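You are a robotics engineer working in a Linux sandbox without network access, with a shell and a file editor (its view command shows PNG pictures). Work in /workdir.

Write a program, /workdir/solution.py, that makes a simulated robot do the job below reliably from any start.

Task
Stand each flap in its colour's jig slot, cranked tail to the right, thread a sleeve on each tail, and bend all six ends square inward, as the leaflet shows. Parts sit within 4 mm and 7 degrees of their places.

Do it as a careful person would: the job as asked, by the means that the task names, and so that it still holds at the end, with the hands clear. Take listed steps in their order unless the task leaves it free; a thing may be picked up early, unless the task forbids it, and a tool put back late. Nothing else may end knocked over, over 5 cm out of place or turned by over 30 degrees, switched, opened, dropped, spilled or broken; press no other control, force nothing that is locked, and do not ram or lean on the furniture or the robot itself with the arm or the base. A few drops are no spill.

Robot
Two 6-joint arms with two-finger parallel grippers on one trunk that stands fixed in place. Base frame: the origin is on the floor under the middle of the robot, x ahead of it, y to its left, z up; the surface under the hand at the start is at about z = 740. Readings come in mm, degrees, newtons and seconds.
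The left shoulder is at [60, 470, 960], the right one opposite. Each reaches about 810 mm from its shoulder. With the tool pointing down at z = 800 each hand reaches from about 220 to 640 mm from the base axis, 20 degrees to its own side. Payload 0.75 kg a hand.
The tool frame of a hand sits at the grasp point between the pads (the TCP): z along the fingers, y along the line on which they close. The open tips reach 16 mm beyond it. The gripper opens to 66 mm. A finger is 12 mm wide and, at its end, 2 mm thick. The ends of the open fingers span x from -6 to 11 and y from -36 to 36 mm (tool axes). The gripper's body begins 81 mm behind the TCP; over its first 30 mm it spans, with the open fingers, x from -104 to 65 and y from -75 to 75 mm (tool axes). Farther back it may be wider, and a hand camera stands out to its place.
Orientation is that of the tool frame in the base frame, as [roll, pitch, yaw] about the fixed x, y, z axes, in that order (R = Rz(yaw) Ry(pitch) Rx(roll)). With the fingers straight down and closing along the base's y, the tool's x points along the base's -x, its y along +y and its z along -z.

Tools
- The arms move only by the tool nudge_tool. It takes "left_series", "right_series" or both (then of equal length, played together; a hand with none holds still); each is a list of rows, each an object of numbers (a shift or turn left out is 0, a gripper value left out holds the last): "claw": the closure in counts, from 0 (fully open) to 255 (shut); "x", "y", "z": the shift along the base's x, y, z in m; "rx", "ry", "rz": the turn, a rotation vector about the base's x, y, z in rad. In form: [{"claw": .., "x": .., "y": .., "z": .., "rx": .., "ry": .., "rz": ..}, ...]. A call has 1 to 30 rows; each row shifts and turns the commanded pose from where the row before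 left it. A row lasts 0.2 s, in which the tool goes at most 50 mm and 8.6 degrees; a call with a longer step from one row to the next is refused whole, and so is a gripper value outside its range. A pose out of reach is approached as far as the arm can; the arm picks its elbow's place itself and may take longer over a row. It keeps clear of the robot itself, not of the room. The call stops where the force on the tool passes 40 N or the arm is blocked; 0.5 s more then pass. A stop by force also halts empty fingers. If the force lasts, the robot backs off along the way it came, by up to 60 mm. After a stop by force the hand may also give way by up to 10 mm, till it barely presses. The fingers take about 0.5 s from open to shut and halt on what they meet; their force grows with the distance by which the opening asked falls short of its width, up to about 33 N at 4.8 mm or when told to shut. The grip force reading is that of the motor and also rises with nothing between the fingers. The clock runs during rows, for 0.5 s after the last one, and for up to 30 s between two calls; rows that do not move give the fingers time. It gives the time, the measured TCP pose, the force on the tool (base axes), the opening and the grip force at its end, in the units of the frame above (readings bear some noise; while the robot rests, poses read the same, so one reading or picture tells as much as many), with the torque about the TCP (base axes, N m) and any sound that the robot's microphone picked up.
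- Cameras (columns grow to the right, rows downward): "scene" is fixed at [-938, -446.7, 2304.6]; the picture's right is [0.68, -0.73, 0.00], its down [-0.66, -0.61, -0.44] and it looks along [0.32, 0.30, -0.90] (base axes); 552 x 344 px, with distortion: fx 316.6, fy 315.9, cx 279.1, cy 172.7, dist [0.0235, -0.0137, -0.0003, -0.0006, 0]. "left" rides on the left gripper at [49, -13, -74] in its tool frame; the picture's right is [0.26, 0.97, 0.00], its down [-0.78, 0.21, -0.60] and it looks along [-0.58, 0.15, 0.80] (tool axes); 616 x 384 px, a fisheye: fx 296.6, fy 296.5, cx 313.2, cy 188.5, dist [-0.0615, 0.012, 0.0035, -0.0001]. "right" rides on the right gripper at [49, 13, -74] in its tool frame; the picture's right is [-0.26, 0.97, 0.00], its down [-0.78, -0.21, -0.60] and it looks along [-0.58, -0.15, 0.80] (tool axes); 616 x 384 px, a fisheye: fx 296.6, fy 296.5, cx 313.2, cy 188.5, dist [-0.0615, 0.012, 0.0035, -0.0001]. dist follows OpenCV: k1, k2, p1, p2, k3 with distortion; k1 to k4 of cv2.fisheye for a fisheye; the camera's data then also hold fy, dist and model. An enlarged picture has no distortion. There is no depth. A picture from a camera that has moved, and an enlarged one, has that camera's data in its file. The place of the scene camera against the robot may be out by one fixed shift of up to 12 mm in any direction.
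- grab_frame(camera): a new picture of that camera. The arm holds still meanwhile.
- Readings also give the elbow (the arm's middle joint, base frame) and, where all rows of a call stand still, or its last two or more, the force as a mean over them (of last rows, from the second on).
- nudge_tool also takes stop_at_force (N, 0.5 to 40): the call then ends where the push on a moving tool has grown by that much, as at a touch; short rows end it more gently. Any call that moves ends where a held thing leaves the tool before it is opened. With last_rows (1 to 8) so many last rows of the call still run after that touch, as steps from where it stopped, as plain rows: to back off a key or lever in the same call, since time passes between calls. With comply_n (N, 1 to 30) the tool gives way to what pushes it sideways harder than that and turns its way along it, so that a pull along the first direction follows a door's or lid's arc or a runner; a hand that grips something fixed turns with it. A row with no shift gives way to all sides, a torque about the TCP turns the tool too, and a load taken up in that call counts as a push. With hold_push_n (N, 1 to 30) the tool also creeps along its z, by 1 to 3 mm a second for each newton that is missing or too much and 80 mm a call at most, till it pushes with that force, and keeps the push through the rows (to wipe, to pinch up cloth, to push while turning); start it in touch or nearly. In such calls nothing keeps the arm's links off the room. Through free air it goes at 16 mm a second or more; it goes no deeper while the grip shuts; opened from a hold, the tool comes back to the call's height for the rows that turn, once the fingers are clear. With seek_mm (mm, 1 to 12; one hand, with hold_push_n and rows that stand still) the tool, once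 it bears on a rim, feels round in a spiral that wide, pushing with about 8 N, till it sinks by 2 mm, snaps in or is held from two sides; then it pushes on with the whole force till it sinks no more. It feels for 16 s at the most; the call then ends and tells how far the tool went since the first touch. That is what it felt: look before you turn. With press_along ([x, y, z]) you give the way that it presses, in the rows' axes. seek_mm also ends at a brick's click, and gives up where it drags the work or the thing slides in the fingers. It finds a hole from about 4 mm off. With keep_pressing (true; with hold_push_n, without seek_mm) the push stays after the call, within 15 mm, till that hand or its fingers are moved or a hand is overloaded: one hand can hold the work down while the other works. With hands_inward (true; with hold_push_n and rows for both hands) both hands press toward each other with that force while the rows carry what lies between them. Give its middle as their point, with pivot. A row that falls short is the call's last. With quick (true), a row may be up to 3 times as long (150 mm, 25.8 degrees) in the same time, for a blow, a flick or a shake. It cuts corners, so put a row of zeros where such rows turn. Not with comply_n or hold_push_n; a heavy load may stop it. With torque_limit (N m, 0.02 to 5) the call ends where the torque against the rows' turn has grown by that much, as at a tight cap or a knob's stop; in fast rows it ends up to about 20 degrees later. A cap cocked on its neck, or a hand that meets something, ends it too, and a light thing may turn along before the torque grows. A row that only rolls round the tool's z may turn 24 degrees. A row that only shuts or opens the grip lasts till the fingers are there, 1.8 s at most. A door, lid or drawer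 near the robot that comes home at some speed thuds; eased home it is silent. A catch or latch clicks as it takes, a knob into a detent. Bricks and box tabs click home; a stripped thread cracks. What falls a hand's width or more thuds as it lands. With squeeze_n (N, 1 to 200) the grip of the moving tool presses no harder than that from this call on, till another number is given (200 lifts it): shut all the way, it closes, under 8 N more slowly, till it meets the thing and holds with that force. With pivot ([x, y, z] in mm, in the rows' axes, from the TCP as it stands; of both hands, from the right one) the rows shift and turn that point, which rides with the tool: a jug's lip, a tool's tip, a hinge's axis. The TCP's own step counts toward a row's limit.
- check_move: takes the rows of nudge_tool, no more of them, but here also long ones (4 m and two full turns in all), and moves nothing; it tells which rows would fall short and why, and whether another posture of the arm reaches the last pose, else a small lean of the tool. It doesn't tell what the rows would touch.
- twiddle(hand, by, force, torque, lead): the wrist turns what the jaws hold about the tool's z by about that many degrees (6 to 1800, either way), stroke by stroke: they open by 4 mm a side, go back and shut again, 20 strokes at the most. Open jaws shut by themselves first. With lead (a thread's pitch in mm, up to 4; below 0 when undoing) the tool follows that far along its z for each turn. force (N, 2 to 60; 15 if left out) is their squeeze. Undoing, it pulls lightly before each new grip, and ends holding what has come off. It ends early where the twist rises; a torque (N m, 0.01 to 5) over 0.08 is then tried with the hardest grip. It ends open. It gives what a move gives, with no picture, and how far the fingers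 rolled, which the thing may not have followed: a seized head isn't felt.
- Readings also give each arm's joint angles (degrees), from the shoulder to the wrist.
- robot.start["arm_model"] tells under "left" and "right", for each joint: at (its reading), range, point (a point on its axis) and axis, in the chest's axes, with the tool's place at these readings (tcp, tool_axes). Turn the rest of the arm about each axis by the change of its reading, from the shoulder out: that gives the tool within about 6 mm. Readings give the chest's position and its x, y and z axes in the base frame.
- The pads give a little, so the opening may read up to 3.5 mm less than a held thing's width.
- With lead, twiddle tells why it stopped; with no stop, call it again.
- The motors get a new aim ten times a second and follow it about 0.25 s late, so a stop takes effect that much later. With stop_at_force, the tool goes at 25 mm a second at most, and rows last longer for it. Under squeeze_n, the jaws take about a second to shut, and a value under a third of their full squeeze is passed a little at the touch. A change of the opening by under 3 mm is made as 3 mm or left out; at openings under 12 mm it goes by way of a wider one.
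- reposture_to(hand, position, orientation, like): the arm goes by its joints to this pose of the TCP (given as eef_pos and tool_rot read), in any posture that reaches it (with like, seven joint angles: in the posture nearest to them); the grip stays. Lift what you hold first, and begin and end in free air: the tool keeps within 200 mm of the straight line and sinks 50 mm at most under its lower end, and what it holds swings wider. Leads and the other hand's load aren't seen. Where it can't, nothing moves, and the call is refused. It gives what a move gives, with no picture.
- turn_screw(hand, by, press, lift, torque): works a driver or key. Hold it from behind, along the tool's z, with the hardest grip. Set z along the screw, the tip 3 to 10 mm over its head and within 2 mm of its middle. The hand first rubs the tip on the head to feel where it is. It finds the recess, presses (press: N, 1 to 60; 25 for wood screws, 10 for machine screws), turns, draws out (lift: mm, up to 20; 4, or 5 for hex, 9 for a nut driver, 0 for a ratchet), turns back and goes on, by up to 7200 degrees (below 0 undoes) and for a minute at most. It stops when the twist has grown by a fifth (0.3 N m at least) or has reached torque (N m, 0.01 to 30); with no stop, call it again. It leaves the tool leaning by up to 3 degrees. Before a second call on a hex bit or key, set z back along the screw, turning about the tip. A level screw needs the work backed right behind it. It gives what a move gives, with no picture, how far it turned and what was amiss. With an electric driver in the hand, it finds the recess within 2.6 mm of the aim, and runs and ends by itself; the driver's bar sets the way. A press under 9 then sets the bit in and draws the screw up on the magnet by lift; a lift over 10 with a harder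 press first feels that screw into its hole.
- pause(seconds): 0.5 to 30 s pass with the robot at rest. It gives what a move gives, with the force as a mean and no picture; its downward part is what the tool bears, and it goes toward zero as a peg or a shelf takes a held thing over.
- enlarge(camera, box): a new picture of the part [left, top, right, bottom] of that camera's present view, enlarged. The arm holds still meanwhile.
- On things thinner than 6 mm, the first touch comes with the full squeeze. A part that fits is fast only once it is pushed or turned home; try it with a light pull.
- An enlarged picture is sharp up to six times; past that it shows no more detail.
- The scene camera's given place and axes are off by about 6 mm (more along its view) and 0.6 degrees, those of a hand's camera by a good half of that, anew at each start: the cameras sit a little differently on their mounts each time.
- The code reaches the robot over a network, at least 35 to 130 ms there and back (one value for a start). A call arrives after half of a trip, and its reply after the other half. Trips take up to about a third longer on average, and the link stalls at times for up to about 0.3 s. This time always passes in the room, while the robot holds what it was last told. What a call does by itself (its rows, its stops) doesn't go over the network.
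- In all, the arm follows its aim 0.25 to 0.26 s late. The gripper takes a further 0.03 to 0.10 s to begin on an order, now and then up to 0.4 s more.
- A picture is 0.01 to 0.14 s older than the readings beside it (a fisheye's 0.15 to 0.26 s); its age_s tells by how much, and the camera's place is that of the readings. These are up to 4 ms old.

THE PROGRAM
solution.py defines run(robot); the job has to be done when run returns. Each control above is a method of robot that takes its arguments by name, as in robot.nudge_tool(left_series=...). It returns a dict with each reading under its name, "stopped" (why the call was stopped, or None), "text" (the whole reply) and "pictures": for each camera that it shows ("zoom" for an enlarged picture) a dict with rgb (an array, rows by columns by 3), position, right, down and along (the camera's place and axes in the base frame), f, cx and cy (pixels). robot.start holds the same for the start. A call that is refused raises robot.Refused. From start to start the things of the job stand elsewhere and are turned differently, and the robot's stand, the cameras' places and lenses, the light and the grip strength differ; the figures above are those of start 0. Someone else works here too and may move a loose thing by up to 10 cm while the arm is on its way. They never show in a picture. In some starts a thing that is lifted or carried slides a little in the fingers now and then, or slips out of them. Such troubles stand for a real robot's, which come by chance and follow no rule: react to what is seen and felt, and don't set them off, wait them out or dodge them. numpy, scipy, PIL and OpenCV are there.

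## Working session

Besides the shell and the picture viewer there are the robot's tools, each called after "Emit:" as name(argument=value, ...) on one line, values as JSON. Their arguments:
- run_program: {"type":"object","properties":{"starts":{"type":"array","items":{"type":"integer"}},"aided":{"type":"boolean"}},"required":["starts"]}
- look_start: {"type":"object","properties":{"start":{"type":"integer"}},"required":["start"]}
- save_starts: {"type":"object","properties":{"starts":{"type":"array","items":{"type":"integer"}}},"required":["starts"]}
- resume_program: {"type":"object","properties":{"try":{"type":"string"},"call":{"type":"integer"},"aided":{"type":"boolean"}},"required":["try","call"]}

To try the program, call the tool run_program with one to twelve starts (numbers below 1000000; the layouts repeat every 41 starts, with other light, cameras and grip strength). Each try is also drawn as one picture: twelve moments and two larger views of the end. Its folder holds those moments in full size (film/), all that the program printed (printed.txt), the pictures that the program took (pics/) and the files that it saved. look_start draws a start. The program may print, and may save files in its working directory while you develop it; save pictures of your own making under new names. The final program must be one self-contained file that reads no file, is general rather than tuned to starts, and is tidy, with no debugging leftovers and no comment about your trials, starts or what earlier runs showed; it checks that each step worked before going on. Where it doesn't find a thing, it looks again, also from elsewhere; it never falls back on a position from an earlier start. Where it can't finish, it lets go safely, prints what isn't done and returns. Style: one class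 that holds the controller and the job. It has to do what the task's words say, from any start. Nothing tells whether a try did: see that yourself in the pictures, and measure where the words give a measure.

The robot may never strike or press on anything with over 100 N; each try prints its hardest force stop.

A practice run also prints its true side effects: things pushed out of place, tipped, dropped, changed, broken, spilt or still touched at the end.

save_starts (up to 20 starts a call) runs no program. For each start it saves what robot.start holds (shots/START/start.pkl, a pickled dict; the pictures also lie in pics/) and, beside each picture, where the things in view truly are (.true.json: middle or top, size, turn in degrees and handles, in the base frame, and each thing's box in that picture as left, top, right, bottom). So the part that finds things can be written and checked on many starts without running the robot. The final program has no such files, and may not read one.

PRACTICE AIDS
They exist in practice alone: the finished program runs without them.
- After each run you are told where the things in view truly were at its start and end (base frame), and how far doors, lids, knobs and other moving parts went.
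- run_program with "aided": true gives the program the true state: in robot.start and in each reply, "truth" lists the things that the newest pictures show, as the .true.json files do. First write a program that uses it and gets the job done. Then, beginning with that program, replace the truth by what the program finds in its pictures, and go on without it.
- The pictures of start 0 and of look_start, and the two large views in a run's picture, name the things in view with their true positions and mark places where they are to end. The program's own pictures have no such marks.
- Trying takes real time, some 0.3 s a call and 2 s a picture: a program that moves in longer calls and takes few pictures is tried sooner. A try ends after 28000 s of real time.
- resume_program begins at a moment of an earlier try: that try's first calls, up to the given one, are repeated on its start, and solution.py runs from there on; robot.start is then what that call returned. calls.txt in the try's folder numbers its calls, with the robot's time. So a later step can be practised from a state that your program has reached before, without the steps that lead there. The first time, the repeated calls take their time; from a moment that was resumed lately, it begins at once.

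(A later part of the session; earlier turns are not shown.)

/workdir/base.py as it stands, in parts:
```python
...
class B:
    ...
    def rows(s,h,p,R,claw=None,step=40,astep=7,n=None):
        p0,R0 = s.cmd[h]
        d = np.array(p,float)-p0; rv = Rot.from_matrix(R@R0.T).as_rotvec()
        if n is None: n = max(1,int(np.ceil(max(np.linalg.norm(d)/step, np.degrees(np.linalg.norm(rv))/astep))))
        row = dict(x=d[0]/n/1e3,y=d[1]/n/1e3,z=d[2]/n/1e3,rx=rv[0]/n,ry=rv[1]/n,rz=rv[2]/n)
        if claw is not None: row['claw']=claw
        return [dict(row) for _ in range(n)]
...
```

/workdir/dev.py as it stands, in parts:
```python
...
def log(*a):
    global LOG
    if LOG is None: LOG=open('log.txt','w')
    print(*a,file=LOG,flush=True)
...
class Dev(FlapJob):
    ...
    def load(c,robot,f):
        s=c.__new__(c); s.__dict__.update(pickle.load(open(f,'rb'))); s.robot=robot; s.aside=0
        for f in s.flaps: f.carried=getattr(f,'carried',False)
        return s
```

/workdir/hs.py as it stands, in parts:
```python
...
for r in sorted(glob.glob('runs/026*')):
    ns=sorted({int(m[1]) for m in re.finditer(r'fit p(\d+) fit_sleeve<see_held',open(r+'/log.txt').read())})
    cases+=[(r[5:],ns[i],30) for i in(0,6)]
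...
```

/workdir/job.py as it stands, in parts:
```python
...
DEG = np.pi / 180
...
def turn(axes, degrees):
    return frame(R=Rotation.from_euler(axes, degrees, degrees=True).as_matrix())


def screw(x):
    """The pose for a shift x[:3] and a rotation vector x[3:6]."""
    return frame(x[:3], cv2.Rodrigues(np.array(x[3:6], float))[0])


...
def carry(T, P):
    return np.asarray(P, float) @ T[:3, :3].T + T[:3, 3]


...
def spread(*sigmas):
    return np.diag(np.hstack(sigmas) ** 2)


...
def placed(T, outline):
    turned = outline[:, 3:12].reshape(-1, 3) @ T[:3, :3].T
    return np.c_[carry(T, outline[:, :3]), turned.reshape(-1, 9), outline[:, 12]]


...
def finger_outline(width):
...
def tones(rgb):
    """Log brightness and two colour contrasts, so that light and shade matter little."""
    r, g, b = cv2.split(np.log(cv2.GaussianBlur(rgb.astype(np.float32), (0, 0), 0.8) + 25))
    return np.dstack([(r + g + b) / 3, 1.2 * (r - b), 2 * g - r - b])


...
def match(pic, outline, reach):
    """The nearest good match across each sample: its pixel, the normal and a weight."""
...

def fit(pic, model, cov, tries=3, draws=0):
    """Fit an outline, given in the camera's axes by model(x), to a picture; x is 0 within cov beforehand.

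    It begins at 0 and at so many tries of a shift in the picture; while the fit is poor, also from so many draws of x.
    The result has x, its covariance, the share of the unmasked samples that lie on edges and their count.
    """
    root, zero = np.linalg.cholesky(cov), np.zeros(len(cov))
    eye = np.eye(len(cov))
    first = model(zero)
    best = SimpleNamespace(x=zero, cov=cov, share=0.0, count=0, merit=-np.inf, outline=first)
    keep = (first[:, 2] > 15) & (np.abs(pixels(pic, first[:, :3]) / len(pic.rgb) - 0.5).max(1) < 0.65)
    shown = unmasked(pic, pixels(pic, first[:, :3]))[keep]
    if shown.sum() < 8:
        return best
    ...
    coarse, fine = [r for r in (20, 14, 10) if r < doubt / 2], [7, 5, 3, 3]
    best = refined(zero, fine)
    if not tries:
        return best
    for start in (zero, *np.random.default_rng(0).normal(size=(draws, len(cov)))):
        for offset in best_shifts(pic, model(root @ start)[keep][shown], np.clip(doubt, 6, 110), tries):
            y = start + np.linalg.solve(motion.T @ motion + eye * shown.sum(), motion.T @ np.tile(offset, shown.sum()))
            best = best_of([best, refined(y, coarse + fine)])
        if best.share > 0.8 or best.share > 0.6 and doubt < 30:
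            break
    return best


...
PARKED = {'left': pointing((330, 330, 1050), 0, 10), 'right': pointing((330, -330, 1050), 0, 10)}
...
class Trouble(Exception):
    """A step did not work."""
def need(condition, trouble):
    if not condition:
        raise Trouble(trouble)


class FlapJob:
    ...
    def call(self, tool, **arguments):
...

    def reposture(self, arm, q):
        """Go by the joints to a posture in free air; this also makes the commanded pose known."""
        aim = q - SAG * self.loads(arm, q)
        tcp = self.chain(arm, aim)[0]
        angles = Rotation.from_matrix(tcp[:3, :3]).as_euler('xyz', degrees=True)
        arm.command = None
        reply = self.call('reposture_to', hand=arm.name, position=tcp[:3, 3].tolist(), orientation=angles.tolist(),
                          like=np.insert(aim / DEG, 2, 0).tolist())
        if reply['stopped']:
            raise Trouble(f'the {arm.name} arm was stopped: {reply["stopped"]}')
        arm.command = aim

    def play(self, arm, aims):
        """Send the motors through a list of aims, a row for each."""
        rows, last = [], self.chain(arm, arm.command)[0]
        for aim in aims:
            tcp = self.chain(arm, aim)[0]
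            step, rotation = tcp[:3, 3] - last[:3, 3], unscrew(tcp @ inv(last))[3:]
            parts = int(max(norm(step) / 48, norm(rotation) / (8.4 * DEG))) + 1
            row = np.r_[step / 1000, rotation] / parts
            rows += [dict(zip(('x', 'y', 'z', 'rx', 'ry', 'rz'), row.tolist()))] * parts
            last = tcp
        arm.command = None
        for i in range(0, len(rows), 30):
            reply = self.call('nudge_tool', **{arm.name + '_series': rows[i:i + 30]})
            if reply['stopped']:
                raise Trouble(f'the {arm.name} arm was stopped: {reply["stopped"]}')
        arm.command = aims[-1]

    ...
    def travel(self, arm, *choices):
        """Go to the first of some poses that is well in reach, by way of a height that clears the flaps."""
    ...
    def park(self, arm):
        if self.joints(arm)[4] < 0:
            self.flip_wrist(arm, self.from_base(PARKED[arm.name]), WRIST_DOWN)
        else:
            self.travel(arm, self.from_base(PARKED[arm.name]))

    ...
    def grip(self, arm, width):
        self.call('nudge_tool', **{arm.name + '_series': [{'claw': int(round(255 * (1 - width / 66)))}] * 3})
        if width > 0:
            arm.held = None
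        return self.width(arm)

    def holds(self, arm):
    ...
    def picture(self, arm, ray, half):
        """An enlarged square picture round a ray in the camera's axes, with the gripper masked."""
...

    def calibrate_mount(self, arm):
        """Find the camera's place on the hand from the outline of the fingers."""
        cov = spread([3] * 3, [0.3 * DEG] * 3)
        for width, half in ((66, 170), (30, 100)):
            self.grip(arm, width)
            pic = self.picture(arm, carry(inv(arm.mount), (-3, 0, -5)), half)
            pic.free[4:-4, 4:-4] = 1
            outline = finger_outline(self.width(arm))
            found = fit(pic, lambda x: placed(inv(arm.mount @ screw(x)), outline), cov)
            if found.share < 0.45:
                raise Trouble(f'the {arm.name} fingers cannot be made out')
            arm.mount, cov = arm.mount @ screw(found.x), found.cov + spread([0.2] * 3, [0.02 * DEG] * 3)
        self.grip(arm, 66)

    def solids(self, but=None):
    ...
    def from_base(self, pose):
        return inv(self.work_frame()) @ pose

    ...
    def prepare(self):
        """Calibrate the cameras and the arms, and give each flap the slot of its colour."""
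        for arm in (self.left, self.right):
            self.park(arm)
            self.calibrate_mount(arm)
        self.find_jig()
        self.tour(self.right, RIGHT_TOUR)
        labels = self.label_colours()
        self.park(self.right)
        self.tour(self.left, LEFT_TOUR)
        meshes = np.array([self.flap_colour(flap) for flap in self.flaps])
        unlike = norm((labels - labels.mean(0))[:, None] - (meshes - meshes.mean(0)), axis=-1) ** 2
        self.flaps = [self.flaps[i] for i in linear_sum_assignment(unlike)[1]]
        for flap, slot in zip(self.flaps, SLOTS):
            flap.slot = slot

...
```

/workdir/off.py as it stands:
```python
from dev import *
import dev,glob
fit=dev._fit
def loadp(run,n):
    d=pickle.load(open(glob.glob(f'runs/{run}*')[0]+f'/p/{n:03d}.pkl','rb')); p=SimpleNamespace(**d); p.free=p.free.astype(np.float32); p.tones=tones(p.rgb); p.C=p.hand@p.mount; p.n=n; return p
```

```bash
cd /workdir && grep -l STOPPED runs/*/log.txt; cp job.py old/job_g.py; python - <<'E'
import re
s=open('job.py').read()
def rep(a,b):
    global s
    assert s.count(a)==1,(s.count(a),a); s=s.replace(a,b)
rep('''def fit(pic, model, cov, tries=3, draws=0):''','''def fit(pic, model, cov, tries=3, draws=0, enough=0.8):''')
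rep('''    It begins at 0 and at so many tries of a shift in the picture; while the fit is poor, also from so many draws of x.
    The result has x, its covariance, the share of the unmasked samples that lie on edges and their count.
''','''    The result has x, its covariance, the share of the unmasked samples that lie on edges and their count. The search
    begins at 0 and at so many tries of a shift in the picture; till the share is enough, also at so many draws of x.
''')
rep('''        if best.share > 0.8 or best.share > 0.6 and doubt < 30:''','''        if best.share > enough - 0.2 * (doubt < 30):''')
open('job.py','w').write(s)
E
cat > cal.py <<'E'
from off import *
import time
from multiprocessing import Pool
def one(d):
    run=d[5:]; out=[]
    L=[l.split()[1] for l in open(d+'/log.txt') if 'fit p' in l and 'calibrate_mount' in l]
    for first in (0,len(L)-2):
        for draws,enough in((0,.8),(20,.95)):
            cov=spread([3]*3,[.3*DEG]*3); r=[]; t=time.time()
            for n in(first,first+1):
                p=loadp(run+'/../'+run,n) if 0 else None
                dd=pickle.load(open(d+f'/p/{n:03d}.pkl','rb')); p=SimpleNamespace(**dd); p.free=p.free.astype(np.float32); p.tones=tones(p.rgb)
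                if n==first: mount=p.mount
                p.free[4:-4,4:-4]=1; O=finger_outline(p.width)
                f=fit(p,lambda x:placed(inv(mount@screw(x)),O),cov,draws=draws,enough=enough)
                mount,cov=mount@screw(f.x),f.cov+spread([.2]*3,[.02*DEG]*3); r.append(f'{f.share:.2f}/{f.x@inv(cov)@f.x if 0 else 0:.0f}'[:4])
            out.append((r,mount,time.time()-t))
    s=run
    for a,b in(out[:2],out[2:]):
        s+=f' | {a[0]} -> {b[0]} d {norm(a[1][:3,3]-b[1][:3,3]):.1f} {b[2]:.1f}s'
    return s
D=[d for d in sorted(glob.glob('runs/0[23]*')) if os.path.exists(d+'/log.txt') and 'fit p0 calibrate' in open(d+'/log.txt').read() and os.path.exists(d+'/p/000.pkl')]
with Pool(4) as P:
    for s in P.imap(one,D): print(s.replace("'",""))
E
nproc; OMP_NUM_THREADS=1 timeout 560 python cal.py
```

```text
runs/036_start290/log.txt
2
020_start0 | [0.97, 0.96] -> [0.97, 0.96] d 0.0 0.3s | [0.98, 0.97] -> [0.98, 0.97] d 0.0 0.3s
022_start11 | [0.96, 0.94] -> [0.96, 0.94] d 0.0 0.2s | [0.98, 0.97] -> [0.98, 0.97] d 0.0 0.2s
022_start34 | [0.97, 0.94] -> [0.97, 0.94] d 0.0 0.2s | [0.99, 0.98] -> [0.99, 0.98] d 0.0 0.3s
022_start35 | [0.87, 0.97] -> [0.87, 0.97] d 0.0 2.0s | [0.97, 0.94] -> [0.97, 0.94] d 0.0 0.2s
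022_start4 | [0.98, 0.98] -> [0.98, 0.98] d 0.0 0.1s | [0.98, 0.97] -> [0.98, 0.97] d 0.0 0.3s
023_start34 | [0.96, 0.94] -> [0.96, 0.94] d 0.0 0.2s | [0.99, 0.98] -> [0.99, 0.98] d 0.0 0.3s
023_start42 | [0.95, 0.86] -> [0.95, 0.86] d 0.0 2.4s | [0.98, 0.97] -> [0.98, 0.97] d 0.0 0.3s
023_start43 | [0.95, 0.96] -> [0.95, 0.96] d 0.0 0.2s | [0.97, 0.96] -> [0.97, 0.96] d 0.0 0.2s
023_start44 | [0.97, 0.95] -> [0.97, 0.95] d 0.0 0.2s | [0.98, 0.97] -> [0.98, 0.97] d 0.0 0.2s
023_start45 | [0.97, 0.96] -> [0.97, 0.96] d 0.0 0.3s | [0.97, 0.96] -> [0.97, 0.96] d 0.0 0.2s
023_start46 | [0.97, 0.97] -> [0.97, 0.97] d 0.0 0.2s | [0.98, 0.97] -> [0.98, 0.97] d 0.0 0.2s
023_start59 | [0.97, 0.95] -> [0.97, 0.95] d 0.0 0.2s | [0.98, 0.98] -> [0.98, 0.98] d 0.0 0.2s
023_start76 | [0.83, 0.95] -> [0.83, 0.95] d 0.0 2.2s | [0.95, 0.93] -> [0.95, 0.93] d 0.0 2.6s
025_start47 | [0.97, 0.96] -> [0.97, 0.96] d 0.0 0.3s | [0.95, 0.98] -> [0.95, 0.98] d 0.0 2.7s
025_start48 | [0.98, 0.97] -> [0.98, 0.97] d 0.0 0.2s | [0.98, 0.98] -> [0.98, 0.98] d 0.0 0.2s
025_start49 | [0.98, 0.98] -> [0.98, 0.98] d 0.0 0.2s | [0.98, 0.98] -> [0.98, 0.98] d 0.0 0.3s
025_start50 | [0.98, 0.96] -> [0.98, 0.96] d 0.0 0.2s | [0.98, 0.98] -> [0.98, 0.98] d 0.0 0.2s
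025_start51 | [0.99, 0.98] -> [0.99, 0.98] d 0.0 0.2s | [0.68, 0.93] -> [0.98, 0.98] d 0.5 1.1s
025_start53 | [0.96, 0.93] -> [0.96, 0.93] d 0.0 0.2s | [0.98, 0.97] -> [0.98, 0.97] d 0.0 0.2s
025_start54 | [0.97, 0.97] -> [0.97, 0.97] d 0.0 0.1s | [0.96, 0.97] -> [0.96, 0.97] d 0.0 0.2s
025_start55 | [0.97, 0.96] -> [0.97, 0.96] d 0.0 0.2s | [0.98, 0.96] -> [0.98, 0.96] d 0.0 0.2s
025_start56 | [0.91, 0.93] -> [0.91, 0.93] d 0.0 2.6s | [0.95, 0.94] -> [0.95, 0.94] d 0.0 0.2s
025_start57 | [0.84, 0.56] -> [0.97, 0.94] d 6.7 0.5s | [0.97, 0.97] -> [0.97, 0.97] d 0.0 0.2s
025_start58 | [0.97, 0.97] -> [0.97, 0.97] d 0.0 0.2s | [0.98, 0.97] -> [0.98, 0.97] d 0.0 0.2s
025_start60 | [0.96, 0.95] -> [0.96, 0.95] d 0.0 0.2s | [0.98, 0.96] -> [0.98, 0.96] d 0.0 0.2s
026_start117 | [0.92, 0.94] -> [0.92, 0.94] d 0.0 2.5s | [0.95, 0.93] -> [0.95, 0.93] d 0.0 0.2s
026_start47 | [0.97, 0.96] -> [0.97, 0.96] d 0.0 0.2s | [0.94, 0.98] -> [0.94, 0.98] d 0.0 2.5s
026_start61 | [0.98, 0.97] -> [0.98, 0.97] d 0.0 0.2s | [0.98, 0.96] -> [0.98, 0.96] d 0.0 0.2s
026_start62 | [0.94, 0.94] -> [0.94, 0.94] d 0.0 2.7s | [0.95, 0.93] -> [0.95, 0.93] d 0.0 0.2s
026_start63 | [0.97, 0.95] -> [0.97, 0.95] d 0.0 0.2s | [0.99, 0.98] -> [0.99, 0.98] d 0.0 0.2s
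026_start64 | [0.99, 0.99] -> [0.99, 0.99] d 0.0 0.3s | [0.98, 0.98] -> [0.98, 0.98] d 0.0 0.2s
026_start65 | [0.98, 0.98] -> [0.98, 0.98] d 0.0 0.2s | [0.98, 0.97] -> [0.98, 0.97] d 0.0 0.3s
026_start66 | [0.98, 0.97] -> [0.98, 0.97] d 0.0 0.2s | [0.98, 0.97] -> [0.98, 0.97] d 0.0 0.3s
026_start67 | [0.97, 0.97] -> [0.97, 0.97] d 0.0 0.2s | [0.98, 0.98] -> [0.98, 0.98] d 0.0 0.2s
026_start68 | [0.95, 0.95] -> [0.95, 0.95] d 0.0 0.2s | [0.98, 0.98] -> [0.98, 0.98] d 0.0 0.2s
026_start69 | [0.98, 0.97] -> [0.98, 0.97] d 0.0 0.3s | [0.98, 0.98] -> [0.98, 0.98] d 0.0 0.3s
026_start75 | [0.98, 0.86] -> [0.98, 0.86] d 0.0 0.2s | [0.98, 0.98] -> [0.98, 0.98] d 0.0 0.3s
027_start117 | [0.87, 0.94] -> [0.87, 0.94] d 0.0 2.7s | [0.94, 0.93] -> [0.94, 0.93] d 0.0 2.6s
027_start57 | [0.85, 0.56] -> [0.98, 0.94] d 6.7 0.5s | [0.97, 0.97] -> [0.97, 0.97] d 0.0 0.2s
027_start61 | [0.98, 0.97] -> [0.98, 0.97] d 0.0 0.1s | [0.98, 0.96] -> [0.98, 0.96] d 0.0 0.2s
027_start63 | [0.97, 0.94] -> [0.97, 0.94] d 0.0 0.3s | [0.99, 0.98] -> [0.99, 0.98] d 0.0 0.2s
027_start66 | [0.98, 0.97] -> [0.98, 0.97] d 0.0 0.1s | [0.98, 0.97] -> [0.98, 0.97] d 0.0 0.3s
027_start67 | [0.97, 0.97] -> [0.97, 0.97] d 0.0 0.3s | [0.98, 0.98] -> [0.98, 0.98] d 0.0 0.2s
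027_start68 | [0.95, 0.95] -> [0.95, 0.95] d 0.0 2.5s | [0.98, 0.98] -> [0.98, 0.98] d 0.0 0.2s
027_start75 | [0.98, 0.87] -> [0.98, 0.87] d 0.0 0.3s | [0.98, 0.98] -> [0.98, 0.98] d 0.0 0.2s
036_start287 | [0.98, 0.95] -> [0.98, 0.95] d 0.0 0.2s | [0.99, 0.98] -> [0.99, 0.98] d 0.0 0.2s
036_start288 | [0.97, 0.96] -> [0.97, 0.96] d 0.0 0.2s | [0.98, 0.98] -> [0.98, 0.98] d 0.0 0.2s
036_start289 | [0.87, 0.87] -> [0.87, 0.87] d 0.0 2.5s | [0.96, 0.95] -> [0.96, 0.95] d 0.0 0.2s
036_start290 | [0.98, 0.98] -> [0.98, 0.98] d 0.0 0.2s | [0.99, 0.97] -> [0.99, 0.97] d 0.0 0.2s
036_start291 | [0.84, 0.40] -> [0.98, 0.98] d 8.5 0.4s | [0.96, 0.96] -> [0.96, 0.96] d 0.0 0.2s
036_start292 | [0.98, 0.97] -> [0.98, 0.97] d 0.0 0.2s | [0.99, 0.98] -> [0.99, 0.98] d 0.0 0.2s
036_start293 | [0.63, 0.95] -> [0.93, 0.95] d 0.1 2.1s | [0.97, 0.97] -> [0.97, 0.97] d 0.0 0.1s
036_start298 | [0.97, 0.84] -> [0.97, 0.84] d 0.0 0.2s | [0.97, 0.96] -> [0.97, 0.96] d 0.0 0.3s
036_start302 | [0.96, 0.96] -> [0.96, 0.96] d 0.0 0.2s | [0.97, 0.95] -> [0.97, 0.95] d 0.0 0.2s
036_start305 | [0.98, 0.97] -> [0.98, 0.97] d 0.0 0.2s | [0.98, 0.98] -> [0.98, 0.98] d 0.0 0.2s
036_start321 | [0.97, 0.90] -> [0.97, 0.90] d 0.0 0.2s | [0.97, 0.97] -> [0.97, 0.97] d 0.0 0.2s
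036_start322 | [0.96, 0.95] -> [0.96, 0.95] d 0.0 0.2s | [0.96, 0.92] -> [0.96, 0.92] d 0.0 0.1s
```

```bash
cd /workdir && python - <<'E'
s=open('job.py').read()
def rep(a,b):
    global s
    assert s.count(a)==1,(s.count(a),a); s=s.replace(a,b)
rep('''        cov = spread([3] * 3, [0.3 * DEG] * 3)
        for width, half in ((66, 170), (30, 100)):
            self.grip(arm, width)
            pic = self.picture(arm, carry(inv(arm.mount), (-3, 0, -5)), half)
            pic.free[4:-4, 4:-4] = 1
            outline = finger_outline(self.width(arm))
            found = fit(pic, lambda x: placed(inv(arm.mount @ screw(x)), outline), cov)
            if found.share < 0.45:
                raise Trouble(f'the {arm.name} fingers cannot be made out')
            arm.mount, cov = arm.mount @ screw(found.x), found.cov + spread([0.2] * 3, [0.02 * DEG] * 3)
        self.grip(arm, 66)
''','''        self.travel(arm, self.from_base(PARKED[arm.name]) @ turn('x', self.aside))
        mount, cov = arm.mount, spread([3] * 3, [0.3 * DEG] * 3)
        for width, half in ((66, 170), (30, 100)):
            self.grip(arm, width)
            pic = self.picture(arm, carry(inv(mount), (-3, 0, -5)), half)
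            pic.free[4:-4, 4:-4] = 1
            outline = finger_outline(self.width(arm))
            found = fit(pic, lambda x: placed(inv(mount @ screw(x)), outline), cov, draws=20, enough=0.95)
            need(found.share > 0.6, f'the {arm.name} fingers cannot be made out')
            mount, cov = mount @ screw(found.x), found.cov + spread([0.2] * 3, [0.02 * DEG] * 3)
        arm.mount = mount
        self.grip(arm, 66)
''')
rep('''            self.park(arm)
            self.calibrate_mount(arm)
''','''            self.calibrate_mount(arm)
''')
rep('''    def reposture(self, arm, q):''','''    def drive(self, arm, tool, **arguments):
        """Call a tool that moves an arm or its fingers; after a stop the commanded pose is not known."""
        stopped = self.call(tool, **arguments)['stopped']
        if stopped:
            arm.command = None
            raise Trouble(f'the {arm.name} arm was stopped: {stopped}')

    def reposture(self, arm, q):''')
rep('''        reply = self.call('reposture_to', hand=arm.name, position=tcp[:3, 3].tolist(), orientation=angles.tolist(),
                          like=np.insert(aim / DEG, 2, 0).tolist())
        if reply['stopped']:
            raise Trouble(f'the {arm.name} arm was stopped: {reply["stopped"]}')
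''','''        self.drive(arm, 'reposture_to', hand=arm.name, position=tcp[:3, 3].tolist(), orientation=angles.tolist(),
                   like=np.insert(aim / DEG, 2, 0).tolist())
''')
rep('''            reply = self.call('nudge_tool', **{arm.name + '_series': rows[i:i + 30]})
            if reply['stopped']:
                raise Trouble(f'the {arm.name} arm was stopped: {reply["stopped"]}')
''','''            self.drive(arm, 'nudge_tool', **{arm.name + '_series': rows[i:i + 30]})
''')
rep('''        self.call('nudge_tool', **{arm.name + '_series': [{'claw': int(round(255 * (1 - width / 66)))}] * 3})
        if width > 0:
            arm.held = None
''','''        arm.held = None
        self.drive(arm, 'nudge_tool', **{arm.name + '_series': [{'claw': int(round(255 * (1 - width / 66)))}] * 3})
''')
open('job.py','w').write(s)
E
grep -n "grip(arm, 0)\|grip(self\.\|grip(left" job.py; awk 'length>120' job.py; python -m pyflakes job.py 2>/dev/null; grep -h "^grip" runs/036_*/log.txt | awk '$4==0' | tr -d '[],' | awk '{f=sqrt($8*$8+$9*$9+$10*$10); k=($6>5)?"sleeve":"wire"; n[k]++; if(f>m[k])m[k]=f; s[k]+=f} END{for(k in n)print k,n[k],m[k],s[k]/n[k]}'
```

```text
948:        need(self.grip(arm, 0) > 0.25, 'the left fingers missed a flap')
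974:        need(self.grip(arm, 0) > 0.25, 'the right fingers missed a flap')
976:        self.grip(left, 40)
1050:        need(self.grip(arm, 0) > 0.25, 'the right fingers missed a flap')
1159:        need(6 < self.grip(arm, 0) < 10, 'the fingers missed a sleeve')
1290:            if self.grip(arm, 0) > 0.25:
wire 151 4.60652 1.54531
sleeve 36 5.2469 1.37356
```

```bash
cd /workdir && timeout 500 python kin.py | cut -c1-60 | head -8; cat > sumlog.py <<'E'
# weakest accepted fits and retries per run
import sys,glob,re,collections
for d in sorted(glob.glob(f'runs/{sys.argv[1]}_*')):
    L=open(d+'/log.txt').read().splitlines()
    best=collections.defaultdict(dict)
    for l in L:
        m=re.match(r'  fit p(\d+) (\S+)<(\S+) share ([\d.]+) n (\d+)',l)
        if m:
            k=m[2] if m[2]!='fit_sleeve' else m[3]
            best[k][m[1]]=max(best[k].get(m[1],0),float(m[4]))
    s=' '.join(f'{k[:9]}:{min(v.values()):.2f}({sum(x<.6 for x in v.values())})' for k,v in best.items() if k!='sleeve_near')
    print(d[5:],'dips',sum(l.startswith('DIP') for l in L),'pinches',sum(l.startswith('grip') and ' right 12 ' in l for l in L),'trouble',sum(l.startswith('TROUBLE') for l in L),'none',sum('FLAP' in l and l.endswith('None') for l in L),s)
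E
python sumlog.py 036
```

```text
460 -240 ok ['320', '320', '380', '', 's0', '', 's0', '', 's
460 -190 ok ['320', '320', '320', '', 's0', '', 's0', '', 's
510 -190 ok ['380', '320', '320', '', 's0', '', 's0', '', 's
460 -290 ok ['320', '320', '440', '', 's0', '', 's0', '', 's
510 -240 ok ['320', '320', '380', '', 's0', '', 's0', '', 's
460 -340 ok ['320', '380', '500', '', 's0', '', 's0', '', 's
560 -140 ok ['380', '320', '320', '', 's0', '', 's0', '', 's
510 -140 ok ['380', '320', '320', '', 's0', '', 's0', '', 's
036_start287 dips 6 pinches 6 trouble 0 none 0 calibrate:0.95(0) fit_furni:0.67(0) see_flap:0.64(0) see_sleev:0.68(0) see_held_:0.72(0)
036_start288 dips 7 pinches 6 trouble 0 none 0 calibrate:0.96(0) fit_furni:0.63(0) see_flap:0.52(1) see_sleev:0.68(0) see_held_:0.69(0)
036_start289 dips 6 pinches 7 trouble 0 none 0 calibrate:0.87(0) fit_furni:0.63(0) see_flap:0.61(0) see_sleev:0.66(0) see_held_:0.72(0)
036_start290 dips 6 pinches 7 trouble 0 none 1 calibrate:0.97(0) fit_furni:0.71(0) see_flap:0.45(1) see_sleev:0.65(0) see_held_:0.75(0)
036_start291 dips 6 pinches 6 trouble 3 none 0 calibrate:0.40(3) fit_furni:0.60(0) see_flap:0.53(2) see_sleev:0.61(0) see_held_:0.69(0)
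036_start292 dips 7 pinches 7 trouble 0 none 0 calibrate:0.97(0) fit_furni:0.65(0) see_flap:0.65(0) see_sleev:0.65(0) see_held_:0.73(0)
036_start293 dips 7 pinches 7 trouble 0 none 0 calibrate:0.63(0) fit_furni:0.65(0) see_flap:0.59(1) see_sleev:0.67(0) see_held_:0.72(0)
036_start298 dips 8 pinches 7 trouble 0 none 0 calibrate:0.84(0) fit_furni:0.60(0) see_flap:0.60(0) see_sleev:0.63(0) see_held_:0.69(0)
036_start302 dips 7 pinches 7 trouble 0 none 0 calibrate:0.95(0) fit_furni:0.64(0) see_flap:0.55(1) see_sleev:0.64(0) see_held_:0.70(0)
036_start305 dips 6 pinches 6 trouble 0 none 0 calibrate:0.97(0) fit_furni:0.72(0) see_flap:0.60(0) see_sleev:0.66(0) see_held_:0.73(0)
036_start321 dips 6 pinches 6 trouble 0 none 0 calibrate:0.90(0) fit_furni:0.60(0) see_flap:0.53(2) see_sleev:0.17(2) see_held_:0.66(0)
036_start322 dips 6 pinches 6 trouble 0 none 0 calibrate:0.92(0) fit_furni:0.65(0) see_flap:0.59(1) see_sleev:0.64(0) see_held_:0.70(0)
```

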